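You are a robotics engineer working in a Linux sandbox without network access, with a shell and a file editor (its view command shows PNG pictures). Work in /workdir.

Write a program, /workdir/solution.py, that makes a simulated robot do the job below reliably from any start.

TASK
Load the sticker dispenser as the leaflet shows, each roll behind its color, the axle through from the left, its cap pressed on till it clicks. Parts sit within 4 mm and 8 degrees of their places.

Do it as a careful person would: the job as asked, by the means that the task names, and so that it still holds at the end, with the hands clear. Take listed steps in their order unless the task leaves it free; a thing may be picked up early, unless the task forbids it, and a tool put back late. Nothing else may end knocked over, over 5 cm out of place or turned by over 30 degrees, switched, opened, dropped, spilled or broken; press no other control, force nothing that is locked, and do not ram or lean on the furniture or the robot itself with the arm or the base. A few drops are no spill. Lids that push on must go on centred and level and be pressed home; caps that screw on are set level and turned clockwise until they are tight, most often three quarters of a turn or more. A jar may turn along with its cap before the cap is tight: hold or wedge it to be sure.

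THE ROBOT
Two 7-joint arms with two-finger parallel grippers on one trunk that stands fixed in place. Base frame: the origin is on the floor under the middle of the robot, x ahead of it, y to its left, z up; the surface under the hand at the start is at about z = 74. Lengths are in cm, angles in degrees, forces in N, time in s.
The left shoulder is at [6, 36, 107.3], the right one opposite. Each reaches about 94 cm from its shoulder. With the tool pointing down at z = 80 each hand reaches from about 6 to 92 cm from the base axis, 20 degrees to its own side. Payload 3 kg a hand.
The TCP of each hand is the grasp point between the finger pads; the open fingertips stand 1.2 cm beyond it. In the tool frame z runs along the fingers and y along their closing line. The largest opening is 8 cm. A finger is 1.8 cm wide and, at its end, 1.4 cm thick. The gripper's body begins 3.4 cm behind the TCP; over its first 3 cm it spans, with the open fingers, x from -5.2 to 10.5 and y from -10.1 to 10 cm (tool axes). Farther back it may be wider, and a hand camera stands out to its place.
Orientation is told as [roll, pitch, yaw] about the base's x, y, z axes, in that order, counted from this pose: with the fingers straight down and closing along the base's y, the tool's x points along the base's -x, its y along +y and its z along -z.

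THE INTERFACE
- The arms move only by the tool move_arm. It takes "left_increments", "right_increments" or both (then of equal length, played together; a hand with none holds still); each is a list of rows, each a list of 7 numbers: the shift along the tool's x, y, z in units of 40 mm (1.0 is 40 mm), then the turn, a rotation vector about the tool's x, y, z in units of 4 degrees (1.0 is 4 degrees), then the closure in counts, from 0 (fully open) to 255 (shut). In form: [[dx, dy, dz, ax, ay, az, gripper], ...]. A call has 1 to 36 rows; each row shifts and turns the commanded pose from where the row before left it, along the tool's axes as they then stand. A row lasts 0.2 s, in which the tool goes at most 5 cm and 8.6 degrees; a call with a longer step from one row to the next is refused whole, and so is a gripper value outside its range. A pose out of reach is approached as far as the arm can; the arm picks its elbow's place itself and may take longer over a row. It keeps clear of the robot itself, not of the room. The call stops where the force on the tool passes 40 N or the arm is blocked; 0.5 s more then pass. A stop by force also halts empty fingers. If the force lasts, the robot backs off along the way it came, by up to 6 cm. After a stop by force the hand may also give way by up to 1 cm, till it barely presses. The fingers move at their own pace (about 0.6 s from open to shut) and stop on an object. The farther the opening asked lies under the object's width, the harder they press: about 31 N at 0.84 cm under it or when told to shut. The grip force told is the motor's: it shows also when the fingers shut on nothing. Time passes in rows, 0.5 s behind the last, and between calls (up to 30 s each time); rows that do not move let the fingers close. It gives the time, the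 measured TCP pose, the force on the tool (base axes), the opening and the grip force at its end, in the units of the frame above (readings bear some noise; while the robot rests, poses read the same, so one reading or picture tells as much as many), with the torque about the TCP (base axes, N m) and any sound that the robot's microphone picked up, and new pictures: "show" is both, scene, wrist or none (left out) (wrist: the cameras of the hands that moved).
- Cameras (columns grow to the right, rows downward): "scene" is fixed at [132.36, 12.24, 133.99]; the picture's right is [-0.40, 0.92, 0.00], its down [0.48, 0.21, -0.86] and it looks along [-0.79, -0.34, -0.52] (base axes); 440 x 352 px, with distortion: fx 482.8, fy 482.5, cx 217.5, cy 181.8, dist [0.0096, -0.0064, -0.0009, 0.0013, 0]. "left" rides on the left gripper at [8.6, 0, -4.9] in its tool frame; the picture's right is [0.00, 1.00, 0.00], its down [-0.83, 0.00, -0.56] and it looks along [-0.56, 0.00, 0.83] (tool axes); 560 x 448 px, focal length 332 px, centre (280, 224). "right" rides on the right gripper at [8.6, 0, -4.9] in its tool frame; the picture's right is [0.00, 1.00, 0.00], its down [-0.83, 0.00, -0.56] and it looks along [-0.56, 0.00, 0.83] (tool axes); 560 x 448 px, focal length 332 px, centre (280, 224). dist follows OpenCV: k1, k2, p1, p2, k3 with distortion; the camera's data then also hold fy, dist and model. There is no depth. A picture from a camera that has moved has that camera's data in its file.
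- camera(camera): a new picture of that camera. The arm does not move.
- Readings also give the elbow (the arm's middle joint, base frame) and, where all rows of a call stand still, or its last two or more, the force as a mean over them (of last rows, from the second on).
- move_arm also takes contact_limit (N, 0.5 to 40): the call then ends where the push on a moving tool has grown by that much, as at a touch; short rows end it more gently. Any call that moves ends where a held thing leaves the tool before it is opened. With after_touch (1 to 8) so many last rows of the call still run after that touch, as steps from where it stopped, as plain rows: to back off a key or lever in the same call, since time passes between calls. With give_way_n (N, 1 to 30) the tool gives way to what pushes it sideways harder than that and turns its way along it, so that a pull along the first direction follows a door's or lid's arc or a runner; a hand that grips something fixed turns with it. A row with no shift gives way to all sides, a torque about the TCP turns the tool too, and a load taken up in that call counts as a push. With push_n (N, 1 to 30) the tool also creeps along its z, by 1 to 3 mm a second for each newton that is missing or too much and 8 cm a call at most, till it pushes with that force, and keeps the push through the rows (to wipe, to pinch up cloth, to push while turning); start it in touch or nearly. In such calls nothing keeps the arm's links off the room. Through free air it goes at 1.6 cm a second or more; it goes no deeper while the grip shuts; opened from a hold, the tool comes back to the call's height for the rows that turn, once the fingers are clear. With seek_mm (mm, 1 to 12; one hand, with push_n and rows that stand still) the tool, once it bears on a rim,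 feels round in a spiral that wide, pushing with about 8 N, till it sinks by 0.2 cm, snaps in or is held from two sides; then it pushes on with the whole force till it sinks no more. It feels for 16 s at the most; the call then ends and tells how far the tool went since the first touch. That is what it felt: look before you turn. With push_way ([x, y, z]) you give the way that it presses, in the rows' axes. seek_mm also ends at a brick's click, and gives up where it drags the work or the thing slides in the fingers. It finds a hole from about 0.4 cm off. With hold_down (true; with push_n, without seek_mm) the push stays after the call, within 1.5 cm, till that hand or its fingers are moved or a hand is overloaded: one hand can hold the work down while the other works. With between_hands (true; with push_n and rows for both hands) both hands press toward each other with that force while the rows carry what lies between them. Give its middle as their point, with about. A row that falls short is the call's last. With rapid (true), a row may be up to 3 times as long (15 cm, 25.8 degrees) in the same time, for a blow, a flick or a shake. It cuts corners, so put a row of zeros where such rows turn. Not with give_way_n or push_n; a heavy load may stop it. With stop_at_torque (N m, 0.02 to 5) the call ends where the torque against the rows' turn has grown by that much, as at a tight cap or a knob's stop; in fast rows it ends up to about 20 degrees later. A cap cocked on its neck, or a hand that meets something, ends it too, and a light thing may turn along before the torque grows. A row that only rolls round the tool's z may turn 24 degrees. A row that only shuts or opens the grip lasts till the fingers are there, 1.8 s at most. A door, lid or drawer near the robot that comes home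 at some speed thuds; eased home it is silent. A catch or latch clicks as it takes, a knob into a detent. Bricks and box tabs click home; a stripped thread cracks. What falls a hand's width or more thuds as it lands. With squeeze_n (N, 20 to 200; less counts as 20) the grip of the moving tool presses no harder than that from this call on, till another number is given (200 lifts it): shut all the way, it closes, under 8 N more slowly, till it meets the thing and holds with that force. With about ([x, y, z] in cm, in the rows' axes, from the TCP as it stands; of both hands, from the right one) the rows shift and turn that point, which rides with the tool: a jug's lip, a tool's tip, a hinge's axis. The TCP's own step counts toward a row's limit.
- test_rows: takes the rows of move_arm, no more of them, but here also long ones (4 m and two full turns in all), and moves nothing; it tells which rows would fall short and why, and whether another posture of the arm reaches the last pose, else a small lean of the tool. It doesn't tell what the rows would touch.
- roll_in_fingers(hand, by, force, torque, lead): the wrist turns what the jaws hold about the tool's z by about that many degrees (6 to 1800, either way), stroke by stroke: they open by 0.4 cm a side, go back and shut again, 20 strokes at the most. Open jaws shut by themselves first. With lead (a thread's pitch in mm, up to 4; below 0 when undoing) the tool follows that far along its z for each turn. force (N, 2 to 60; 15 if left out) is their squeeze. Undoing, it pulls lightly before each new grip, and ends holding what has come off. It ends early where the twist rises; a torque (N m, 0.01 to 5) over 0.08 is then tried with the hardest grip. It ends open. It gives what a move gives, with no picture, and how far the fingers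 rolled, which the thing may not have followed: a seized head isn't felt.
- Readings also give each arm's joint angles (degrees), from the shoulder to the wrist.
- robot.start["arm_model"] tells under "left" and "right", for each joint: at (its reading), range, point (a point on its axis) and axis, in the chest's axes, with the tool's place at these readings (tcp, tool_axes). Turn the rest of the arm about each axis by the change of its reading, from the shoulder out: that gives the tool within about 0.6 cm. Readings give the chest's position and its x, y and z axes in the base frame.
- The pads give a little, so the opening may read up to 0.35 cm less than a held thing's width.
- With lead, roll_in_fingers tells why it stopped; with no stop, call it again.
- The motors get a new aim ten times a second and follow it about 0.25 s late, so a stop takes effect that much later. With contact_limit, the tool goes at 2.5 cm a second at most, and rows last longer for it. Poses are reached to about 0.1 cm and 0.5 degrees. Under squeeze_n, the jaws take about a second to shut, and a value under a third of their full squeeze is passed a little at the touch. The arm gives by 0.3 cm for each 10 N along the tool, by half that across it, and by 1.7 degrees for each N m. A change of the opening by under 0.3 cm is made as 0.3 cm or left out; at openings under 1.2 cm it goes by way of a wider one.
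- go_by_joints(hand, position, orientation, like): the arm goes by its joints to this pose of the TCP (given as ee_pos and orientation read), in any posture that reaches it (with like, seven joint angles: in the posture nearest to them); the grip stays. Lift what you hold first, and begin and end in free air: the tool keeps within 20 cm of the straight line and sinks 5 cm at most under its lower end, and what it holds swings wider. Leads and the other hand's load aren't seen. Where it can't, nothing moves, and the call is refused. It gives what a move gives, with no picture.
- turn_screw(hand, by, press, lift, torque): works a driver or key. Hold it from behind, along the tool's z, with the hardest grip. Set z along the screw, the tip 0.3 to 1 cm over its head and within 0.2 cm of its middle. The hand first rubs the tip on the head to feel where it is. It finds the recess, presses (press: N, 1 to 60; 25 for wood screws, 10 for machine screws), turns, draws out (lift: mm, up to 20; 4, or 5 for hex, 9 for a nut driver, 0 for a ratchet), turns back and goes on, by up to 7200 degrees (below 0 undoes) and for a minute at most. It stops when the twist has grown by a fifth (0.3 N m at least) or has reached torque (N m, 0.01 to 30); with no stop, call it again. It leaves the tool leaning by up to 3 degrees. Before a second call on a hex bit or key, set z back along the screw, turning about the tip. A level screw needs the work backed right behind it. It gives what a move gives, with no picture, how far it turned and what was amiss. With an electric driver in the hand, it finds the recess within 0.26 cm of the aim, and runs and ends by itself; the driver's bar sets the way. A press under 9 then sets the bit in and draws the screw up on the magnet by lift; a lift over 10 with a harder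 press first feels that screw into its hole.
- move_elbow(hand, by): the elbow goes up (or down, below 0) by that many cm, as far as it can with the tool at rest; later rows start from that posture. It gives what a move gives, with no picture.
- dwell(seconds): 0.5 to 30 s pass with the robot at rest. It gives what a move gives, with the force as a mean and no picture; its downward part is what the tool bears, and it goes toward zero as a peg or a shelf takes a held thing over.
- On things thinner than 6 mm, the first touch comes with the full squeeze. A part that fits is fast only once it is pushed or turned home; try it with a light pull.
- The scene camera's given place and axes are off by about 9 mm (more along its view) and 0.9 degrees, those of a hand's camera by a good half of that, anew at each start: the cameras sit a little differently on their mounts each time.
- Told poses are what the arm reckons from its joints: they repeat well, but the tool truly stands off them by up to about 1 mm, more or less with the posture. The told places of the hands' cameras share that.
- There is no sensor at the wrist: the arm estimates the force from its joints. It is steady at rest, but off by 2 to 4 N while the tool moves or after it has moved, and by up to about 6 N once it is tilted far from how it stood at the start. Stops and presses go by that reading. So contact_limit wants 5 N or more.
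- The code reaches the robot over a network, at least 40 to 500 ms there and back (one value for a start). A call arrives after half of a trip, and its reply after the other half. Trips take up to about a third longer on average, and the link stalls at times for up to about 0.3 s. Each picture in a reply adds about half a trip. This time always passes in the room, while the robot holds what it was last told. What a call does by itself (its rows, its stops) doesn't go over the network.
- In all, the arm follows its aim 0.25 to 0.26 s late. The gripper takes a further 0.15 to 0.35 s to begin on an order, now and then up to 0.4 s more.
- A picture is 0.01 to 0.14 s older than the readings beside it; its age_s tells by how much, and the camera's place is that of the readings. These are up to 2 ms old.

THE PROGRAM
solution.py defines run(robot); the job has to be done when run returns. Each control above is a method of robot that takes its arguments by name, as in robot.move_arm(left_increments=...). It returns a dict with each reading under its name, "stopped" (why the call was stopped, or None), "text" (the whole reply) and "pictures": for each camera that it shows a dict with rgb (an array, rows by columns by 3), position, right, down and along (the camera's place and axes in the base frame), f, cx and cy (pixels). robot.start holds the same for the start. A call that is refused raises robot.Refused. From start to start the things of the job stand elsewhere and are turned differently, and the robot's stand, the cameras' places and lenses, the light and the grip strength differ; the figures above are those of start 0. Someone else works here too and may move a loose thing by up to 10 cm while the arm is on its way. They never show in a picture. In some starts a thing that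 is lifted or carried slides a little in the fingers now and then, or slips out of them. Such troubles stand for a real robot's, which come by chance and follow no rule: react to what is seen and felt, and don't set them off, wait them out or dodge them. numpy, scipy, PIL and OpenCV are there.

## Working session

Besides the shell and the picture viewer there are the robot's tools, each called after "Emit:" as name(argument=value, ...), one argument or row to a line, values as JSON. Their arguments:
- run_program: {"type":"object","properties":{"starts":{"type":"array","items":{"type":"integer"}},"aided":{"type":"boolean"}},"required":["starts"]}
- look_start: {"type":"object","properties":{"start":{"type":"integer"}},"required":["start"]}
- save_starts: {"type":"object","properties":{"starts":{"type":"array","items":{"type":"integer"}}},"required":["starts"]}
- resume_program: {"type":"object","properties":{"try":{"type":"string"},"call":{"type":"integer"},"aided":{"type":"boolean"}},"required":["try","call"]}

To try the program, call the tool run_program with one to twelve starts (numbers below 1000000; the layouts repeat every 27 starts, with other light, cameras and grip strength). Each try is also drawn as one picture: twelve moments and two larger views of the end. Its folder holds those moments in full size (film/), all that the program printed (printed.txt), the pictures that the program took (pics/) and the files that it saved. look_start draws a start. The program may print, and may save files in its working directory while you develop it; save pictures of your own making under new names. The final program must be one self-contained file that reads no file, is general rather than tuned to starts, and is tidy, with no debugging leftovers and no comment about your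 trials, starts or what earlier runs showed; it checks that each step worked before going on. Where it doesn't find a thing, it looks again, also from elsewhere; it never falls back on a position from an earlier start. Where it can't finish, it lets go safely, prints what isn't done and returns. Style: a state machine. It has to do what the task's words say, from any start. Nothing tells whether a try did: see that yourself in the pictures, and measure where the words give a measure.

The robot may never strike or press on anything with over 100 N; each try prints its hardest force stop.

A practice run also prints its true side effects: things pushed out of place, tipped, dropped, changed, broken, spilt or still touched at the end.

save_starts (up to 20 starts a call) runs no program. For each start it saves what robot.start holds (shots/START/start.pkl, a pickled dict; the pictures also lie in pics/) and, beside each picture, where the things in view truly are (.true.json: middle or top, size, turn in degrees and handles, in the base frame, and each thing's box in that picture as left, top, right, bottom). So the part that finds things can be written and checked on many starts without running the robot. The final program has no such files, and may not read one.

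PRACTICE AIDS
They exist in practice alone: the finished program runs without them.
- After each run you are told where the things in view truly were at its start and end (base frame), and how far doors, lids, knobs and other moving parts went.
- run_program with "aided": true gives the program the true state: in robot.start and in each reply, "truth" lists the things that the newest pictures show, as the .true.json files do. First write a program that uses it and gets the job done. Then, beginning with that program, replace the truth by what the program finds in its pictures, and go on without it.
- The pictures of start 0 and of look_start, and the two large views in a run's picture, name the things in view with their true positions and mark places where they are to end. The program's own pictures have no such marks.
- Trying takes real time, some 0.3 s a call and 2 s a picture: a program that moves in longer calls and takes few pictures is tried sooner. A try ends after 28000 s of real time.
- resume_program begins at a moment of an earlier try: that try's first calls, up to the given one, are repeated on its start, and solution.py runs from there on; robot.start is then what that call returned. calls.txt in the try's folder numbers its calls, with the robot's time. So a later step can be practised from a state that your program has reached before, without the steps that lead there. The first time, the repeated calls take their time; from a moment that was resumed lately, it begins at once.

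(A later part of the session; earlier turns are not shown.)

```bash
cd /workdir && cat src/f_hand.py src/z_dev.py; cat rc.py; cat lg.sh; cat t35.py; cat t36.py; cat par.sh
```

```text
TOUCH = 12


class Setback(Exception):
    """A step that did not work out."""


class OutOfReach(Setback):
    """A move that the arm could not follow to its end."""


class Hand:
    """One arm with its gripper and camera.

    pose is where the tool is read to be, aim where it was last sent, trail the way by which it came from free air.
    """

    def __init__(self, robot, side, park):
        self.robot, self.side, self.park = robot, side, park
        self.kinematics = Kinematics(robot.start, side)
        self.mount = Body(None, MOUNT, [0.5] * 6, self)
        self.table_colour = self.load = None
        self.sounds = []
        self.note(robot.start)
        self.aim, self.opening, self.trail = self.pose, 8, []

    def note(self, reply):
        spin = Rotation.from_euler("xyz", reply[self.side + "_orientation"], degrees=True).as_rotvec()
        self.pose = twist(reply[self.side + "_ee_pos"], spin) @ FINGERS_DOWN
        self.joints = np.array(reply[self.side + "_joint angles"])
        self.gap = reply[self.side + "_finger_gap"]
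        self.force = np.array(reply[self.side + "_wrist_force"])
        self.sounds += [reply["heard"]] if reply.get("heard") else []

    def look(self):
        return View(self, self.robot.camera(camera=self.side)["pictures"][self.side], self.gap)

    def rows(self, goal, count):
        poses = np.r_[[self.aim], between(self.aim, goal, count)]
        closure = round(255 * (1 - self.opening / 8))
        return [[*(where(step) / 4).tolist(), *(np.degrees(rotvec(step)) / 4).tolist(), closure]
                for step in inverse(poses[:-1]) @ poses[1:]]

    def slide(self, goal, stride=2.5, **limits):
        """Moves the tool straight to the goal."""
        distance, angle = apart(self.aim, goal)
        move(self.robot, {self: goal}, int(np.clip(np.ceil(max(distance / stride, angle / 5)), 1, 36)), **limits)

    def feel(self, goal, stride=0.5):
        """Moves the tool slowly toward the goal till it touches something. Returns how far it is short."""
        self.slide(goal, stride, contact_limit=TOUCH)
        return apart(self.pose, goal)[0]

    def advance(self, goal, leeway=0.4):
        """Feels its way to the goal, in among the things."""
        self.trail.append(self.aim)
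        if self.feel(goal) > leeway:
            raise Setback(f"the {self.side} hand met something on its way")

    def withdraw(self):
        while self.trail:
            with contextlib.suppress(OutOfReach):
                self.slide(self.trail[-1], 1.5)
            self.trail.pop()

    def settle(self, goal):
        """Takes up what the arm lags behind its aim."""
        for _ in range(3):
            distance, angle = apart(self.pose, goal)
            if distance + angle / 8 < 0.08:
                break
            self.aim = self.pose
            self.slide(goal)

    def grip(self, opening):
        self.opening = opening
        self.slide(self.aim)

    def swing(self, goal, joints, splits=2):
        """Goes to the goal by the joints, in shorter stages if the robot finds the way too long."""
        angles = Rotation.from_matrix((goal @ FINGERS_DOWN)[:3, :3]).as_euler("xyz", degrees=True)
        try:
            reply = self.robot.go_by_joints(hand=self.side, position=where(goal).tolist(),
                                            orientation=angles.tolist(), like=joints.tolist())
        except self.robot.Refused:
            if not splits:
                raise
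            halfway = (self.joints + joints) / 2
            self.swing(self.kinematics.forward(halfway)[0], halfway, splits - 1)
            return self.swing(goal, joints, splits - 1)
        self.note(self.robot.dwell(seconds=0.5))
        self.aim = self.pose if reply["stopped"] else goal
        if reply["stopped"]:
            raise Setback(reply["stopped"])


def move(robot, goals, count, **limits):
    """Moves one or both hands straight to their goals in so many rows. Any stop but a touch is a setback."""
    rows = {hand.side + "_increments": hand.rows(goal, count) for hand, goal in goals.items()}
    reply = robot.move_arm(**rows, **limits)
    unreached = "out of reach" in reply["text"]
    for hand, goal in goals.items():
        hand.note(reply)
        hand.aim = hand.pose if reply["stopped"] or unreached or "push_n" in limits else goal
    if reply["stopped"] and "as was asked" not in reply["stopped"]:
        raise Setback(reply["stopped"])
    if unreached and not all(within(hand.pose, goal, 0.5, 3) for hand, goal in goals.items()):
        raise OutOfReach("a pose is out of reach")


import pickle,time,traceback,builtins
np.set_printoptions(suppress=True,precision=2,linewidth=220)
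LOG=open('log.txt','w');REC=[];LAST={}
def log(*a): builtins.print(*a,file=LOG,flush=True)
def print(*a): builtins.print(*[str(x)[:150] for x in a]);log('##',*a)
class Spy:
    def __init__(s,r): s.r=r;s.start=r.start;s.Refused=r.Refused;s.n=0
    def __getattr__(s,k):
        def call(**a):
            try: r=getattr(s.r,k)(**a)
            except s.Refused as e: log('  REFUSED',k,str(e)[:200]);raise
            s.n+=1
            if k=='camera': LAST.update(truth=r.get('truth',[]),pic=r['pictures'][a['camera']],n=s.n)
            elif k!='dwell':
                for h in ('left','right'):
                    if h+'_increments' in a or a.get('hand')==h:
                        log(f'  {s.n}',k[:2],h[0],r['time_s'],r[h+'_ee_pos'],'F',r[h+'_wrist_force'],'g',r[h+'_finger_gap'],[round(v) for v in r[h+'_joint angles']] if k[0]=='g' else '',(r['stopped'] or '').replace('the force on the tool changed by as much as was asked','TOUCH').replace('; the commanded pose is now the measured one','').replace("; the commanded pose now lies on the row's line",'').replace('stopped in ','')[:90],r.get('heard') or '')
            return r
        return call
_look=Hand.look
def look(h):
    v=_look(h);v.raw=dict(pic={k:x for k,x in LAST['pic'].items() if k!='rgb'},truth=LAST['truth'],gap=v.gap,side=h.side,n=LAST['n']);cv2.imwrite('p%d.png'%LAST['n'],LAST['pic']['rgb'][...,::-1]);return v
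Hand.look=look
def _wrap(cls,name):
    f=getattr(cls,name)
    def g(self,*a,**k):
        t=time.process_time()
        try: return f(self,*a,**k)
        finally:
            c=self.choice
            if name=='plan' and c and c.origin is None and c.part.pose is not None: log('PLANNED',c.part.name,c.hand.side,'' if c.placing is c.part.fitting else 'turn%s'%[k for k,t in enumerate(c.part.turnings) if t is c.placing],[g is c.grasp for g in c.placing.grasps].index(True),where(c.pick),'->',where(c.site),round(float(heading(c.site))),'%.0fs'%(time.process_time()-t))
    setattr(cls,name,lambda self,*a,**k:(log(name.upper()),LAST.update(state=name,job=self),g(self,*a,**k))[2])
for st in State:
    if st is not State.END: _wrap(Job,st.name.lower())
WORD={'frame':'frame','left plate':'plate','right plate':'plate','axle':'dispenser axle','cap':'cap','guide bar':'bar','leaflet':'leaflet',**{c+' roll':c for c in BAYS}}
def _err(thing,view,truth=None):
    T=[t for t in truth or view.raw['truth'] if WORD[thing.name] in t['name']]
    if thing.pose is None: return 'none '+str([(t['centre'],t['yaw'],t['tilt']) for t in T])
    P=thing.placed(view)@shift(0,0,3*(thing.name=='frame'))
    if not T: return 'at %s %.1f tilt %.1f'%(where(P),heading(P),np.degrees(np.arcsin(P[2,0])))
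    t=min(T,key=lambda t:np.linalg.norm(t['centre']-where(P)))
    return 'err %s yaw %.1f tilt %.1f/%s'%(P[:3,:3].T@(where(P)-t['centre']),(heading(P)-t['yaw']+45)%90-45,np.degrees(np.arcsin(np.clip(P[2,0],-1,1))),t.get('tilt'))
def _state(b): return dict(level=b.level,solids=[vars(s) for s in (b.holders,b.bounds,b.margins)],things=[(t.pose,t.hand and t.hand.side,getattr(t,'seated',0)) for t in b.things],hands={h.side:(h.mount.pose,h.table_colour) for h in LAST['job'].hands},state=LAST['state'])
_refit=Bench.refit
def refit(b,thing,poses,view,slack,*a):
    st=_state(b);p0=thing.pose;e0=_err(thing,view) if thing.hand else '';m=_refit(b,thing,poses,view,slack,*a)
    d=inverse(p0)@thing.pose
    log('TRACK',len(REC),LAST['state'][:4],thing.name,'held' if thing.hand else '','%.2f'%thing.mark,'moved',where(d),np.degrees(rotvec(d)).round(1),_err(thing,view),'PRIOR '+e0 if e0 else '')
    REC.append(dict(st,name=thing.name,views=[view.raw],result=thing.pose,mark=thing.mark,slack=slack))
    return m
Bench.refit=refit
_slid=Bench.regauge
def slid(b,p,v):
    st=_state(b);p0=p.pose;e0=_err(p,v);p.mark=0;_slid(b,p,v)
    log('HELD',len(REC),LAST['state'][:4],p.name,'%.2f'%p.mark,e0);REC.append(dict(st,name=p.name,views=[v.raw],result=p.pose,mark=p.mark,slack=IN_FINGERS))
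    if p.pose is not p0: log('## SLID',p.name,'%.2f %.0f'%apart(p0,p.pose),_err(p,v),'PRIOR',e0)
Bench.regauge=slid
DROPS={};STOP=None
_carry=Job.carry;DROPPED=collections.Counter()
def _drop(job):
    c=job.choice;h=c.hand
    if 'rng' not in LAST: LAST['rng']=np.random.default_rng(int(sum(job.robot.start['left_ee_pos'])*100+job.robot.start['pictures']['left']['rgb'].sum()))
    rng=LAST['rng'];DROPPED[c.part]+=1
    if DROPPED[c.part]<=1+(c.part.name=='cap') and rng.random()<DROPS.get(c.part.name,0):
        goal=job.tool_poses()[0];t=max(0,rng.uniform(-.5,.3))
        j=h.joints*(1-t)+t*h.kinematics.solve(goal);p=h.kinematics.forward(j)[0] if t else raised(h.aim,-rng.uniform(1,7))
        job.travel(h,p) if t else h.slide(p)
        log('## DROP',c.part.name,round(t,2),where(p))
        v=unit(where(goal)-where(c.origin))*[1,1,0]*4*t*(1-t)*rng.random()*8+(t==0)*5*Z+rng.normal(size=3)*[.5,.5,0]
        h.opening=min(8,c.grasp.width+1.2);h.slide(shift(*v)@p,np.linalg.norm(v)/4+1e-3);h.grip(0)
        raise Setback('dropped')
    return _carry(job)
Job.carry=_drop
_due=Job.due
Job.due=lambda j:(lambda p:None if p and p.name==STOP else p)(_due(j))
_locate=Bench.locate
def locate(b,thing,views,last,spots):
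    st=_state(b);t=time.process_time();m=_locate(b,thing,views,last,spots);T=[t for v in views for t in v.raw['truth']]
    log('LOCATE',len(REC),thing.name,len(views),'%.2f'%m,str(b.dbg).replace('np.float64(','').replace(')',''),_err(thing,views[-1],T)[:150],where(thing.pose))
    scan=LAST['state']=='scan'
    REC.append(dict(st,name=thing.name,views=[v.raw for v in views],result=thing.pose,mark=m,middle=(65,-5) if scan else where(last),last=last,reach=50 if scan else 16))
    return m
Bench.locate=locate
_run=run
def run(robot):
    try: _run(Spy(robot))
    except Exception: builtins.print(traceback.format_exc()[-900:]);log('## CRASH')
    pickle.dump(REC,open('rec.pkl','wb'))
from dv import *
import glob,sys,os
def recs(run):
    out=[]
    for f in sorted(glob.glob(f'runs/{run}*/rec.pkl')):
        R=pickle.load(open(f,'rb'))
        for k,r in enumerate(R): r['dir']=os.path.dirname(f);r['id']=r['dir'][5:].replace('_start','_')+':%d'%k
        out+=R
    return out
def restore(r):
    B=Bench();B.level=r['level'];B.holders,B.bounds,B.margins=(Solids(**d) for d in r['solids']);hs={}
    for s,(m,c) in r['hands'].items(): h=hs[s]=H();h.mount.pose=m;h.table_colour=c;h.side=s
    for t,(p,side,seated) in zip(B.things,r['things']):
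        t.pose=t.home=p;t.seated=seated
        if seated: B.seat(t)
        if side: t.hand=hs[side];hs[side].load=t
    if len(B.margins.rods)==3:
        m=B.margins+B.bounds[[1]];m.poses[:,2,3]=B.level+.6-40;m.halves[:,2]=40;B.margins=m+block(span(22),(0,20),(-76,.6)).at(B.leaflet.pose)
    V=[View(hs[v['side']],dict(v['pic'],rgb=cv2.imread(r['dir']+'/p%d.png'%v['n'])[...,::-1]),v['gap']) for v in r['views']]
    for v,w in zip(V,r['views']): v.truth=w['truth']
    return B,next(t for t in B.things if t.name==r['name']),V
WORD={'frame':'frame','left plate':'plate','right plate':'plate','axle':'dispenser axle','cap':'cap','guide bar':'bar','leaflet':'leaflet',**{c+' roll':c for c in BAYS}}
def err(t,V):
    T=[x for v in V for x in v.truth if WORD[t.name] in x['name']]
    if t.pose is None or not T: return np.full(3,np.nan),np.nan,np.nan,np.nan
    P=t.placed(V[0])@shift(0,0,3*(t.name=='frame'));x=min(T,key=lambda x:np.linalg.norm(x['centre']-where(P)))
    return P[:3,:3].T@(where(P)-x['centre']),(heading(P)-x['yaw']+45)%90-45,np.degrees(np.arcsin(np.clip(P[2,0],-1,1))),x['tilt']
def show(r,sc=1,crop=False,pose=None,k=0,pad=14):
    B,t,V=restore(r);t.pose=r['result'] if pose is None else pose;v=V[k]
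    if t.pose is None: return (255*v.rgb[::-1,::-1,::-1]**.7).astype(np.uint8)
    im=draw(v,[(t.shape,t.placed(v),B.solids(t))],sc=sc,crop=crop,pad=pad);cv2.putText(im,'%s %.2f'%(r['id'],r['mark']),(4,14),0,.45,(255,255,0),1);return im
if __name__=='__main__':
    ims=[]
    for a in sys.argv[1:]:
        run,ks=a.split(':');R=recs(run.replace('_','_start'))
        for k in ks.split(','): r=R[int(k)];ims+=[show(r,k=j) for j in range(min(int(os.environ.get('NV',1)),len(r['views'])))]
    sheet([cv2.resize(i,(420,336),interpolation=cv2.INTER_AREA) for i in ims],4,'v/a.png')
for d in runs/$(echo $1 | sed 's/_\([0-9]\)/_start\1/')*/; do echo "== $d"; grep -E "${3:-##|PLANNED|REFUSED|snap|LOCATE|DRAG|limit}" $d/log.txt | sed -E 's/ ?\((left|right) hand\)//; s/ \[[^][]*\[[^][]*\]\]//; s/\(the readings.*//; s/; the commanded.*//; s/Setback in //; s/  */ /g' | cut -c1-${2:-150}; done
from rc import *
for run in sys.argv[1:]:
  for r in recs(run.replace('_','_start')):
    th=r['things'][7]
    if r['name']=='axle' and r['state'] in('search','approach') and os.environ.get('ALL'):
        B,t,V=restore(r);t.pose=r['result'];T=[x for v in V for x in v.truth if 'dispenser axle' in x['name']]
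        print('   ',r['id'],r['state'],'%.2f'%r['mark'],where(t.pose),'%.1f %.1f'%(heading(t.pose),np.degrees(np.arcsin(t.pose[2,0]))),T and (T[0]['centre'],T[0]['yaw'],T[0]['tilt']))
    if r['name']=='frame' and r['state']=='carry' and th[1]:
        B,t,V=restore(r);a=B.axle;e=err(a,V);print(r['id'],th[1],'held err',e[0],'yaw %.1f tilt %.1f/%s'%e[1:])
from rc import *
import collections
n=collections.Counter()
for run in ('02','03'):
  for r in recs(run):
    if r['state']=='carry' and r['name']=='frame':
        held=[i for i,t in enumerate(r['things']) if t[1]]
        if not held: continue
        pic=r['views'][0]['pic'];told=shift(*pic['position']);told[:3,:3]=np.c_[pic['right'],pic['down'],pic['along']];P=told@inverse(MOUNT)@r['things'][held[0]][0]
    if r['state']=='carry' and r['name']!='frame' and r['views'][0]['truth']:
        i=[i for i,t in enumerate(r['things']) if t[1]][0]
        pic=r['views'][0]['pic'];told=shift(*pic['position']);told[:3,:3]=np.c_[pic['right'],pic['down'],pic['along']];tool=told@inverse(MOUNT);P=tool@r['things'][i][0];Q=tool@r['result']
        T=[x for x in r['views'][0]['truth'] if WORD[r['name']] in x['name']]
        if not T: continue
        x=min(T,key=lambda x:np.linalg.norm(x['centre']-where(P)));e=P[:3,:3].T@(where(P)-x['centre']);f=P[:3,:3].T@(where(Q)-x['centre']);n[r['name'].split()[-1]]+=1
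        tilt=min(x['tilt']%90,90-x['tilt']%90)
        if (e[2]>.17 or abs(e[0])>.4 or tilt>(1.5 if 'plate' in r['name'] or 'bar' in r['name'] else 4.5)) and r['id'][:3] not in('028','031'): print(r['id'],r['name'],e,'tilt',x['tilt'],'->',f if abs(P-Q).max()>0 else '','%.1f'%np.degrees(np.arcsin(Q[2,0])))
print(n)
export OMP_NUM_THREADS=1; f=$1; shift; timeout 570 python $f 0 "$@" > /tmp/o1 2>&1 & timeout 570 python $f 1 "$@" > /tmp/o2 2>&1; wait; cat /tmp/o1 /tmp/o2 | sort -s -k1,1V
```

```bash
cd /workdir && cat src/g_job.py
```

```text
# For each hand: where its camera stands, the point of the table that it looks at, and its yaw.
OUTLOOKS = {"right": [((44, -20, 117), (47, -19), 0), ((60, -17, 116), (76, -17), 0), ((58, -22, 114), (60, 2), 80)],
            "left": [((44, 6, 117), (48, 2), -10), ((58, 12, 116), (75, 6), -20), ((52, 4, 115), (58, -26), -75)]}
# Where a part is tried when it catches: two offsets across its way, and the angle by which its leading end is raised.
NUDGES = [(reach * np.cos(angle), reach * np.sin(angle), 0) for reach, first in ((0.14, 0), (0.28, 0.5))
          for angle in (np.array([0, 2, 1, 3]) + first) * np.pi / 2]
DROOPS = [(0, 0, 2), (0, 0, 4), (0, 0, -2), (0, 0.3, 1), (0, -0.3, 1), (0, 0, 6), (0, 0, -4), (0, 0, 8),
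          (0, 0.3, 3.5), (0, -0.3, 3.5)]
PATIENCE = 12
PRESS = 32

State = enum.Enum("State", "SURVEY PLAN APPROACH GRASP CARRY BACK_UP THREAD INSERT PRESS RELEASE VERIFY "
                           "RECOVER PUT_BACK DRAG SEARCH SCAN STAND_CLEAR GIVE_UP END")


class Job:
    """The state machine. Each state's method does one step, checks it, and returns the next state."""

    def __init__(self, robot):
        self.robot, self.bench = robot, Bench()
        self.hands = [Hand(robot, "right", pointing(42, -28, 130)), Hand(robot, "left", pointing(42, 30, 130))]
        self.planner = Planner(self.bench, self.hands)
        self.views, self.lost = [], {}
        self.choice = self.site = None
        self.surveyed = self.clicked = self.guessing = False
        self.setbacks = 0

    def run(self):
        state = State.SURVEY
        while state is not State.END and self.setbacks < PATIENCE + 12:
            if self.setbacks >= PATIENCE + 9:
                state = State.GIVE_UP
            elif self.setbacks >= PATIENCE and state in (State.SURVEY, State.PLAN, State.SCAN):
                state = State.STAND_CLEAR
            try:
                state = getattr(self, state.name.lower())()
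            except (Setback, self.robot.Refused) as setback:
                print(f"Setback in {state.name}: {setback}")
                self.setbacks += 1
                state = State.RECOVER
        missing = [part.name for part in self.bench.parts if not part.seated]
        print("Not in place: " + ", ".join(missing) if missing else "The dispenser is loaded.")

    # Moving about and looking.

    def travel(self, hand, goal):
        if within(hand.aim, goal, 3, 15):
            return hand.slide(goal)
        for route in self.planner.routes(hand, goal):
            with contextlib.suppress(self.robot.Refused):
                for stop in route:
                    hand.swing(*stop)
                return
        hand.feel(shift(*np.clip(where(hand.park) - where(hand.aim), -1.5, (1.5, 1.5, 5))) @ hand.aim)
        raise Setback(f"there is no free way for the {hand.side} arm")

    def over_table(self, hand, height):
        return raised(hand.aim, self.bench.level + height - where(hand.aim)[2])

    def park(self, hand):
        if apart(hand.aim, hand.park)[0] > 1:
            self.travel(hand, hand.park)

    def get_clear(self):
        """Takes both hands out from among the things."""
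        helper = self.planner.other(self.choice.hand)
        try:
            helper.withdraw()
            self.park(helper)
        finally:
            self.choice.hand.withdraw()

    def look_from(self, hand, pose):
        self.park(self.planner.other(hand))
        self.travel(hand, pose)
        if hand.opening < 8:
            hand.grip(8)
        return hand.look()

    def look_round(self):
        """Pictures of the whole bench, each time from a little elsewhere."""
        aside = turn(Z, 100 * self.setbacks)[:3, 0] * 5 * (self.setbacks > 0)
        return [self.look_from(hand, outlook(eye + aside, (*target, self.bench.level) + 2 * aside, yaw))
                for hand in self.hands for eye, target, yaw in OUTLOOKS[hand.side]]

    def tick_off(self, part):
        self.bench.seat(part)
        self.setbacks = 0

    def lose(self, thing, pose):
        self.lost[thing], thing.pose = pose, None

    def sight(self, thing, view):
        if not self.bench.track(thing, view):
            self.lose(thing, thing.pose)
            raise Setback(f"the {thing.name} is not where it should be")

    def holding(self):
        gap, width = self.choice.hand.gap, self.choice.grasp.width
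        return abs(gap - width) < min(0.5, 0.7 * width)

    def check_grip(self):
        if not self.holding():
            raise Setback(f"the {self.choice.part.name} is not in the fingers")

    def let_go(self, opening):
        part, hand = self.choice.part, self.choice.hand
        hand.grip(opening)
        hand.load, part.hand, part.pose = None, None, hand.pose @ part.pose

    def tool_poses(self):
        """The way of the tool for the part as it lies in the fingers."""
        choice = self.choice
        return choice.site @ choice.placing.way @ choice.placing.seat @ inverse(choice.part.pose)

    def lead_in(self, start, end, leeway, nudges=NUDGES):
        """Leads the part from start to end, feeling about where it catches. Tells whether it got there."""
        hand = self.choice.hand
        along, length = unit(where(end) - where(start)), apart(start, end)[0]
        across = np.array([np.cross(along, end[:3, 1]), end[:3, 1]])
        hand.trail.append(start)
        for *aside, angle in [(0, 0, 0)] + nudges:
            def nudged(pose):
                return shift(*where(pose) + aside @ across) @ turn(np.cross(along, Z), angle) @ attitude(pose)

            hand.settle(nudged(start))
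            missing = hand.feel(nudged(end))
            self.check_grip()
            if missing < leeway:
                return True
            start = shift(*-min(missing + 0.8, length) * along) @ end
            hand.slide(nudged(start), 0.5)
        return False

    # The states.

    def survey(self):
        bench = self.bench
        for hand in self.hands:
            hand.slide(raised(hand.aim, max(1, 108 - where(hand.aim)[2])))
        self.views += self.look_round()
        for hand in self.hands:
            if not calibrate_on_fingers(hand, [view for view in self.views if view.hand is hand]):
                raise Setback(f"the {hand.side} camera does not show the fingers")
        bench.clear()
        for thing in bench.things:
            if thing is bench.axle:
                bench.lay_out(self.views)
            if not bench.find(thing, self.views):
                raise Setback(f"the {thing.name} is not to be seen")
            if thing is bench.frame:
                calibrate(bench, self.views, (10, 8, 6, 4, 3, 2, 2))
            if thing is bench.axle:
                bench.add_cradle()
        calibrate(bench, self.views, (3, 2, 2, 1.5))
        self.surveyed, self.setbacks = True, 0
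        return State.PLAN

    def due(self):
        """The part whose turn it is."""
        bench = self.bench
        if not bench.parts[0].seated and (self.site is None or not within(self.site, bench.frame.pose, 0.7, 2)):
            return bench.frame
        return next((part for part in bench.parts if not part.seated), None)

    def plan(self):
        bench, planner = self.bench, self.planner
        if self.due() is bench.frame:
            self.site, self.setbacks = planner.site(), self.setbacks + (self.site is not None)
            if self.site is None:
                return State.DRAG
        part = self.due()
        if part is None:
            return State.STAND_CLEAR
        site = self.site if part is bench.frame else bench.frame.pose
        self.choice = planner.choose(part, part.fitting, site[None])
        if not self.choice and part is bench.plates[0]:
            part.pose, bench.plates[1].pose = bench.plates[1].pose, part.pose
            self.choice = planner.choose(part, part.fitting, site[None])
        if not self.choice and part is not bench.frame and not planner.sequels(part):
            self.lose(bench.frame, bench.frame.pose)
            raise Setback(f"there is no room to put the {part.name} in")
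        if not self.choice:
            self.choice, self.setbacks = planner.turning(part), self.setbacks + 1
        return State.APPROACH if self.choice else State.DRAG

    def approach(self):
        choice = self.choice
        view = self.look_from(choice.hand, self.planner.lookout(choice.hand, raised(choice.pick, HOVER)))
        self.sight(choice.part, view)
        if self.bench.is_mistaken(choice.part, [view]):
            self.lose(choice.part, choice.part.pose)
            raise Setback(f"the {choice.part.name} does not lie as it should")
        return State.GRASP

    def grasp(self):
        choice = self.choice
        part, hand, grasp, pick = choice.part, choice.hand, choice.grasp, choice.pick
        threaded = choice.placing.backing and part.is_at(self.bench.way_in(part))
        self.travel(hand, raised(pick, HOVER))
        hand.grip(grasp.opening)
        hand.trail = [raised(pick, LIFT)]
        low = where(pick)[2] - fingertips(np.degrees(np.arccos(-pick[2, 2] * 0.9999))) < self.bench.level + 0.18
        hand.advance(raised(pick, 0.5 * low))
        hand.settle(raised(pick, 0.5 * low))
        if low:
            hand.feel(raised(pick, -1), 0.15)
        hand.grip(0)
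        choice.origin, hand.load, part.hand, part.pose = pick @ inverse(grasp.pose), part, hand, inverse(grasp.pose)
        self.check_grip()
        if threaded:
            hand.trail = list(self.tool_poses()[:-1])
        hand.withdraw()
        self.check_grip()
        return State.CARRY

    def carry(self):
        choice, bench = self.choice, self.bench
        if self.assembling():
            self.travel(choice.hand, self.planner.lookout(choice.hand, self.tool_poses()[0]))
            self.check_grip()
            view = choice.hand.look()
            bench.regauge(choice.part, view)
            self.sight(bench.frame, view)
            choice.site = bench.frame.pose
        self.travel(choice.hand, self.tool_poses()[0])
        self.check_grip()
        return State.BACK_UP if choice.placing.backing else State.INSERT

    def assembling(self):
        return self.choice.placing is self.choice.part.fitting and self.choice.part is not self.bench.frame

    def back_up(self):
        hand, backing = self.choice.hand, self.choice.placing.backing
        helper = self.planner.other(hand)
        above, behind, against = self.choice.site @ backing.ways[self.choice.backing]
        self.planner.tried[id(backing), self.choice.backing] += 1
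        hand.slide(self.tool_poses()[-3])
        helper.grip(backing.opening)
        self.travel(helper, above)
        helper.advance(behind)
        helper.advance(against, 0.5)
        return State.THREAD if self.choice.part is self.bench.axle else State.INSERT

    def thread(self):
        """Leads the axle through. If it catches at the far wall, it is let go a moment to fall in line."""
        hand = self.choice.hand
        *_, start, end = self.tool_poses()
        hand.advance(start)
        if not self.lead_in(start, end, 2.5, DROOPS):
            raise Setback("the axle does not go in")
        missing = apart(hand.pose, end)[0]
        if missing > 0.3:
            start = shift(*-missing * self.choice.site[:3, 0]) @ end
            hand.grip(self.choice.placing.play)
            hand.settle(start)
            hand.grip(0)
            if not self.lead_in(shift(*-0.6 * self.choice.site[:3, 0]) @ start, end, 0.3, DROOPS):
                raise Setback("the axle does not go through")
        return State.RELEASE

    def insert(self):
        part, hand, bench = self.choice.part, self.choice.hand, self.bench
        *_, start, end = self.tool_poses()
        pressed = self.choice.placing is bench.cap.fitting
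        if pressed:
            end = shift(*0.2 * self.choice.site[:3, 0]) @ end
        hand.advance(start)
        hand.sounds.clear()
        if not self.lead_in(start, end, 0.3 if self.assembling() else 0.9):
            raise Setback(f"the {part.name} does not go in")
        if self.choice.placing is bench.bar.fitting:
            before = part.pose
            bench.regauge(part, hand.look())
            if not within(before, part.pose, 0.5, 4):
                raise Setback("the guide bar has caught on its pins")
        return State.PRESS if pressed else State.RELEASE

    def press(self):
        """Squeezes the cap onto the axle between the two hands, harder and harder till it clicks."""
        hand, onward = self.choice.hand, self.choice.site[:3, 0]
        helper = self.planner.other(hand)

        def close_in(by, helper_by):
            goals = {hand: shift(*-by * onward) @ hand.aim, helper: shift(*helper_by * onward) @ helper.aim}
            move(self.robot, goals, 1)

        for _ in range(20):
            close_in(0.12, 0.12)
            if hand.sounds or max(np.linalg.norm([hand.force, helper.force], axis=1)) > PRESS:
                break
        close_in(-0.2, -0.5)
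        self.check_grip()
        self.clicked = bool(hand.sounds)
        if not self.clicked:
            raise Setback("the cap does not click")
        return State.RELEASE

    def release(self):
        hand = self.choice.hand
        self.let_go(self.choice.placing.play)
        self.choice.part.pose = self.choice.site @ self.choice.placing.seat
        hand.trail = [raised(hand.aim, HOVER)]
        self.get_clear()
        return State.VERIFY

    def verify(self):
        part, hand, bench = self.choice.part, self.choice.hand, self.bench
        if not any(self.choice.placing is placing for placing in (part.fitting, *part.turnings)):
            self.lose(part, part.pose)
            return State.SEARCH
        view = self.look_from(hand, self.planner.lookout(hand, hand.aim))
        if not self.assembling():
            self.sight(part, view)
            return State.PLAN
        self.sight(bench.frame, view)
        if not bench.sits(part, view):
            raise Setback(f"the {part.name} is not to be seen in its place")
        self.tick_off(part)
        return State.PLAN

    def recover(self):
        """Gets the hands out into free air, and decides how to go on."""
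        if not self.choice:
            for hand in self.hands:
                hand.withdraw()
            return State.SEARCH if self.surveyed else State.SURVEY
        part, hand = self.choice.part, self.choice.hand
        hand.grip(hand.opening)
        if hand.load and not self.holding():
            if hand.gap > 0.2 and apart(hand.pose @ part.pose, self.choice.origin)[0] > 1:
                hand.feel(self.over_table(hand, 2))
            self.let_go(self.choice.grasp.opening if hand.gap > 0.2 else 0)
            self.lose(part, part.pose)
            hand.trail = [raised(hand.aim, max(1, self.bench.level + 16 - where(hand.aim)[2]))]
        elif not hand.load and part.pose is not None:
            self.lose(part, part.pose)
        self.get_clear()
        if not hand.load:
            return State.SEARCH
        self.choice.tries += 1
        return State.PUT_BACK if self.lost or self.choice.tries > 1 else State.CARRY

    def put_back(self):
        choice, hand = self.choice, self.choice.hand
        end = choice.origin @ inverse(choice.part.pose)
        self.travel(hand, raised(end, LIFT))
        if not self.lead_in(raised(end, LIFT), end, 0.9):
            hand.feel(end)
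        self.let_go(choice.grasp.opening)
        self.lose(choice.part, choice.part.pose)
        hand.withdraw()
        return State.SEARCH

    def drag(self):
        """Draws a part that cannot be taken out into the open: the frame by a wall, others under the fingertips."""
        part, self.choice = self.due(), None
        dragging = self.planner.dragging(part)
        if not dragging:
            self.lose(part, part.pose)
            raise Setback(f"there is no way to take the {part.name}")
        hand, start, end = dragging
        self.park(self.planner.other(hand))
        self.travel(hand, raised(start, HOVER))
        self.lose(part, part.pose)
        self.setbacks += 1
        if part is self.bench.frame:
            hand.grip(2.5)
            hand.advance(start)
            hand.grip(0)
            try:
                hand.slide(end, 0.3)
            finally:
                hand.grip(2.5)
        else:
            hand.grip(0)
            hand.advance(raised(start, -1.5), np.inf)
            hand.slide(end @ inverse(start) @ hand.aim, 0.3, push_n=8, push_way=(-start[2, :3]).tolist())
        hand.trail = [raised(hand.aim, HOVER)]
        hand.withdraw()
        return State.SEARCH

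    def search(self):
        """Looks from several sides at the place where a lost part is thought to be."""
        if not self.lost:
            return State.PLAN
        bench, part = self.bench, min(self.lost, key=self.bench.in_order.index)
        spot = where(self.lost[part])
        views = [self.look_from(hand, pose) for hand, pose in self.planner.vantages(spot)]
        if len(views) < 3:
            views += self.look_round()
        mark = bench.locate(part, views, self.lost[part], bench.ground(0.6, spot, 16))
        expected, self.guessing = part.is_at([self.lost[part]]) and not self.guessing, False
        if mark < (SURE if expected else BEYOND_DOUBT):
            part.pose = None
            return State.SCAN
        del self.lost[part]
        finished = part is not bench.frame and (self.clicked or part is not bench.cap)
        if np.linalg.norm((where(part.pose) - spot)[:2]) > 11:
            self.lose(part, part.pose)
            self.setbacks += 1
        elif finished and part.is_at(bench.way_in(part)[-1:]):
            self.tick_off(part)
        return State.SEARCH

    def scan(self):
        """Looks over the whole bench for where to search next."""
        part = min(self.lost, key=self.bench.in_order.index)
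        self.setbacks, self.guessing = self.setbacks + 1, True
        self.bench.locate(part, self.look_round(), self.lost[part], self.bench.ground(0.6))
        self.lose(part, part.pose)
        return State.SEARCH

    def stand_clear(self):
        for hand in self.hands:
            hand.withdraw()
            self.park(hand)
        return State.END

    def give_up(self):
        """The last resort: what is still held is set down under the hand."""
        for hand in self.hands:
            if hand.load:
                with contextlib.suppress(Setback):
                    hand.feel(self.over_table(hand, 1.3))
                self.let_go(self.choice.grasp.opening)
                hand.trail = [self.over_table(hand, 16)]
            hand.withdraw()
        return State.END


def run(robot):
    Job(robot).run()
```

```bash
cd /workdir && cp -r src old/src_ctx10 && python rc.py 036_427:48,50,52 036_414:40,42,44,45 && grep -nE "HELD|SLID|bar" runs/036_start427/log.txt | tail -14 | cut -c1-220; grep -nE "HELD|SLID|bar" runs/036_start414/log.txt | tail -24 | cut -c1-220
```

```text
267:HELD 32 carr axle 0.00 err [ 0.17 -0.11  0.2 ] yaw -17.3 tilt -0.4/93
345:HELD 39 carr cap 0.00 err [-0.02  0.08 -0.01] yaw -0.9 tilt -0.1/91
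384:PLANNED guide bar left  0 [62.93 -2.33 75.95] -> [37.6  -7.43 73.99] -85 0s
389:TRACK 43 appr guide bar  0.43 moved [ 0.22 -0.03 -0.  ] [ 0.  -0.   0.2] err [ 0.33 -0.11 -0.  ] yaw -0.0 tilt 0.0/0 
410:LOCATE 44 guide bar 4 0.56 [0.56, 0.07, 0.55, 0.13, 0.51, 0.12, 0.13, [0.72, 0.59]] err [-0.06  0.   -0.01] yaw -0.2 tilt 0.0/90 [62.76 -2.17 74.7 ]
413:PLANNED guide bar left turn[1] 0 [67.44 -1.11 75.55] -> [ 60. -24.  74.] 150 1s
416:TRACK 45 appr guide bar  0.41 moved [ 0.05  0.   -0.16] [ 0. -0.  0.] err [-0.02  0.   -0.18] yaw -0.2 tilt -0.0/90 
438:TRACK 46 veri guide bar  0.37 moved [-0.   -0.09 -0.02] [ 2.1 -0.   0. ] err [-0.   -0.19  0.16] yaw -9.4 tilt 90.0/90 
440:PLANNED guide bar right  5 [ 61.13 -24.5   84.6 ] -> [37.6  -7.43 73.99] -85 0s
444:TRACK 47 appr guide bar  0.47 moved [-0.    0.2  -0.22] [-1.4 -0.   0. ] err [-0.    0.01 -0.06] yaw 41.8 tilt 90.0/90 
454:HELD 48 carr guide bar 0.41 err [ 0.04 -0.    0.06] yaw -0.3 tilt -0.1/3
455:## SLID guide bar 0.61 3 err [-0.34 -0.02 -0.42] yaw -0.4 tilt -3.1/3 PRIOR err [ 0.04 -0.    0.06] yaw -0.3 tilt -0.1/3
463:HELD 50 inse guide bar 0.43 err [-0.3  -0.02 -0.36] yaw -0.4 tilt 0.1/0
471:TRACK 52 veri guide bar  0.36 moved [-0.29 -0.04  0.06] [ 1.  -0.  -0.2] err [-0.7  -0.06 -1.64] yaw -0.4 tilt 0.0/0 
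52:HELD 3 carr left plate 0.24 err [ 0.02  0.01 -0.21] yaw -0.2 tilt 0.1/0
81:HELD 8 carr right plate 0.27 err [ 0.05 -0.08 -0.14] yaw -0.5 tilt 0.1/0
114:HELD 13 carr green roll 0.30 err [ 0.18 -0.14 -0.35] yaw 5.1 tilt 0.2/90
145:HELD 18 carr yellow roll 0.40 err [ 0.26 -0.13 -0.16] yaw 26.2 tilt -0.1/90
173:HELD 23 carr red roll 0.37 err [ 0.23 -0.14 -0.22] yaw 9.9 tilt 0.1/90
204:HELD 28 carr axle 0.00 err [ 0.19 -0.23 -0.2 ] yaw 1.3 tilt 0.1/90
273:HELD 35 carr cap 0.00 err [-0.01 -0.03 -0.08] yaw 10.2 tilt 0.3/86
312:PLANNED guide bar right  5 [83.44 -7.22 75.95] -> [37.98 -5.97 74.  ] -95 0s
315:TRACK 39 appr guide bar  0.46 moved [-0.08 -0.11 -0.  ] [ 0.   0.  -0.2] err [ 0.04 -0.09 -0.  ] yaw -0.3 tilt -0.0/0 
327:HELD 40 carr guide bar 0.37 err [ 0.03  0.03 -0.05] yaw -0.0 tilt -0.1/0
328:## SLID guide bar 0.42 1 err [-0.27  0.06 -0.34] yaw 0.1 tilt -0.9/0 PRIOR err [ 0.03  0.03 -0.05] yaw -0.0 tilt -0.1/0
337:HELD 42 inse guide bar 0.35 err [-0.25  0.01 -0.24] yaw 0.0 tilt 0.1/0
345:TRACK 44 veri guide bar  0.38 moved [ 0.63 -0.14  0.46] [-1.2 -0.1  0.3] err [ 0.24 -0.   -1.25] yaw 0.1 tilt 0.1/0 
346:## Setback in VERIFY: the guide bar is not to be seen in its place
356:LOCATE 45 guide bar 4 0.67 [0.54, 0.26, 0.24, 0.09, 0.23, 0.08, 0.67, [0.73, 0.66]] err [ 0.01 -0.02  0.02] yaw 0.1 tilt 0.1/0 [34.38 -6.11 79.02]
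373:LOCATE 46 guide bar 4 0.66 [0.32, 0.28, 0.16, 0.11, 0.15, 0.12, 0.66, [0.75, 0.66]] err [ 0.03 -0.06  0.03] yaw -0.4 tilt 0.3/0 [34.54 -5.73 77.33]
```

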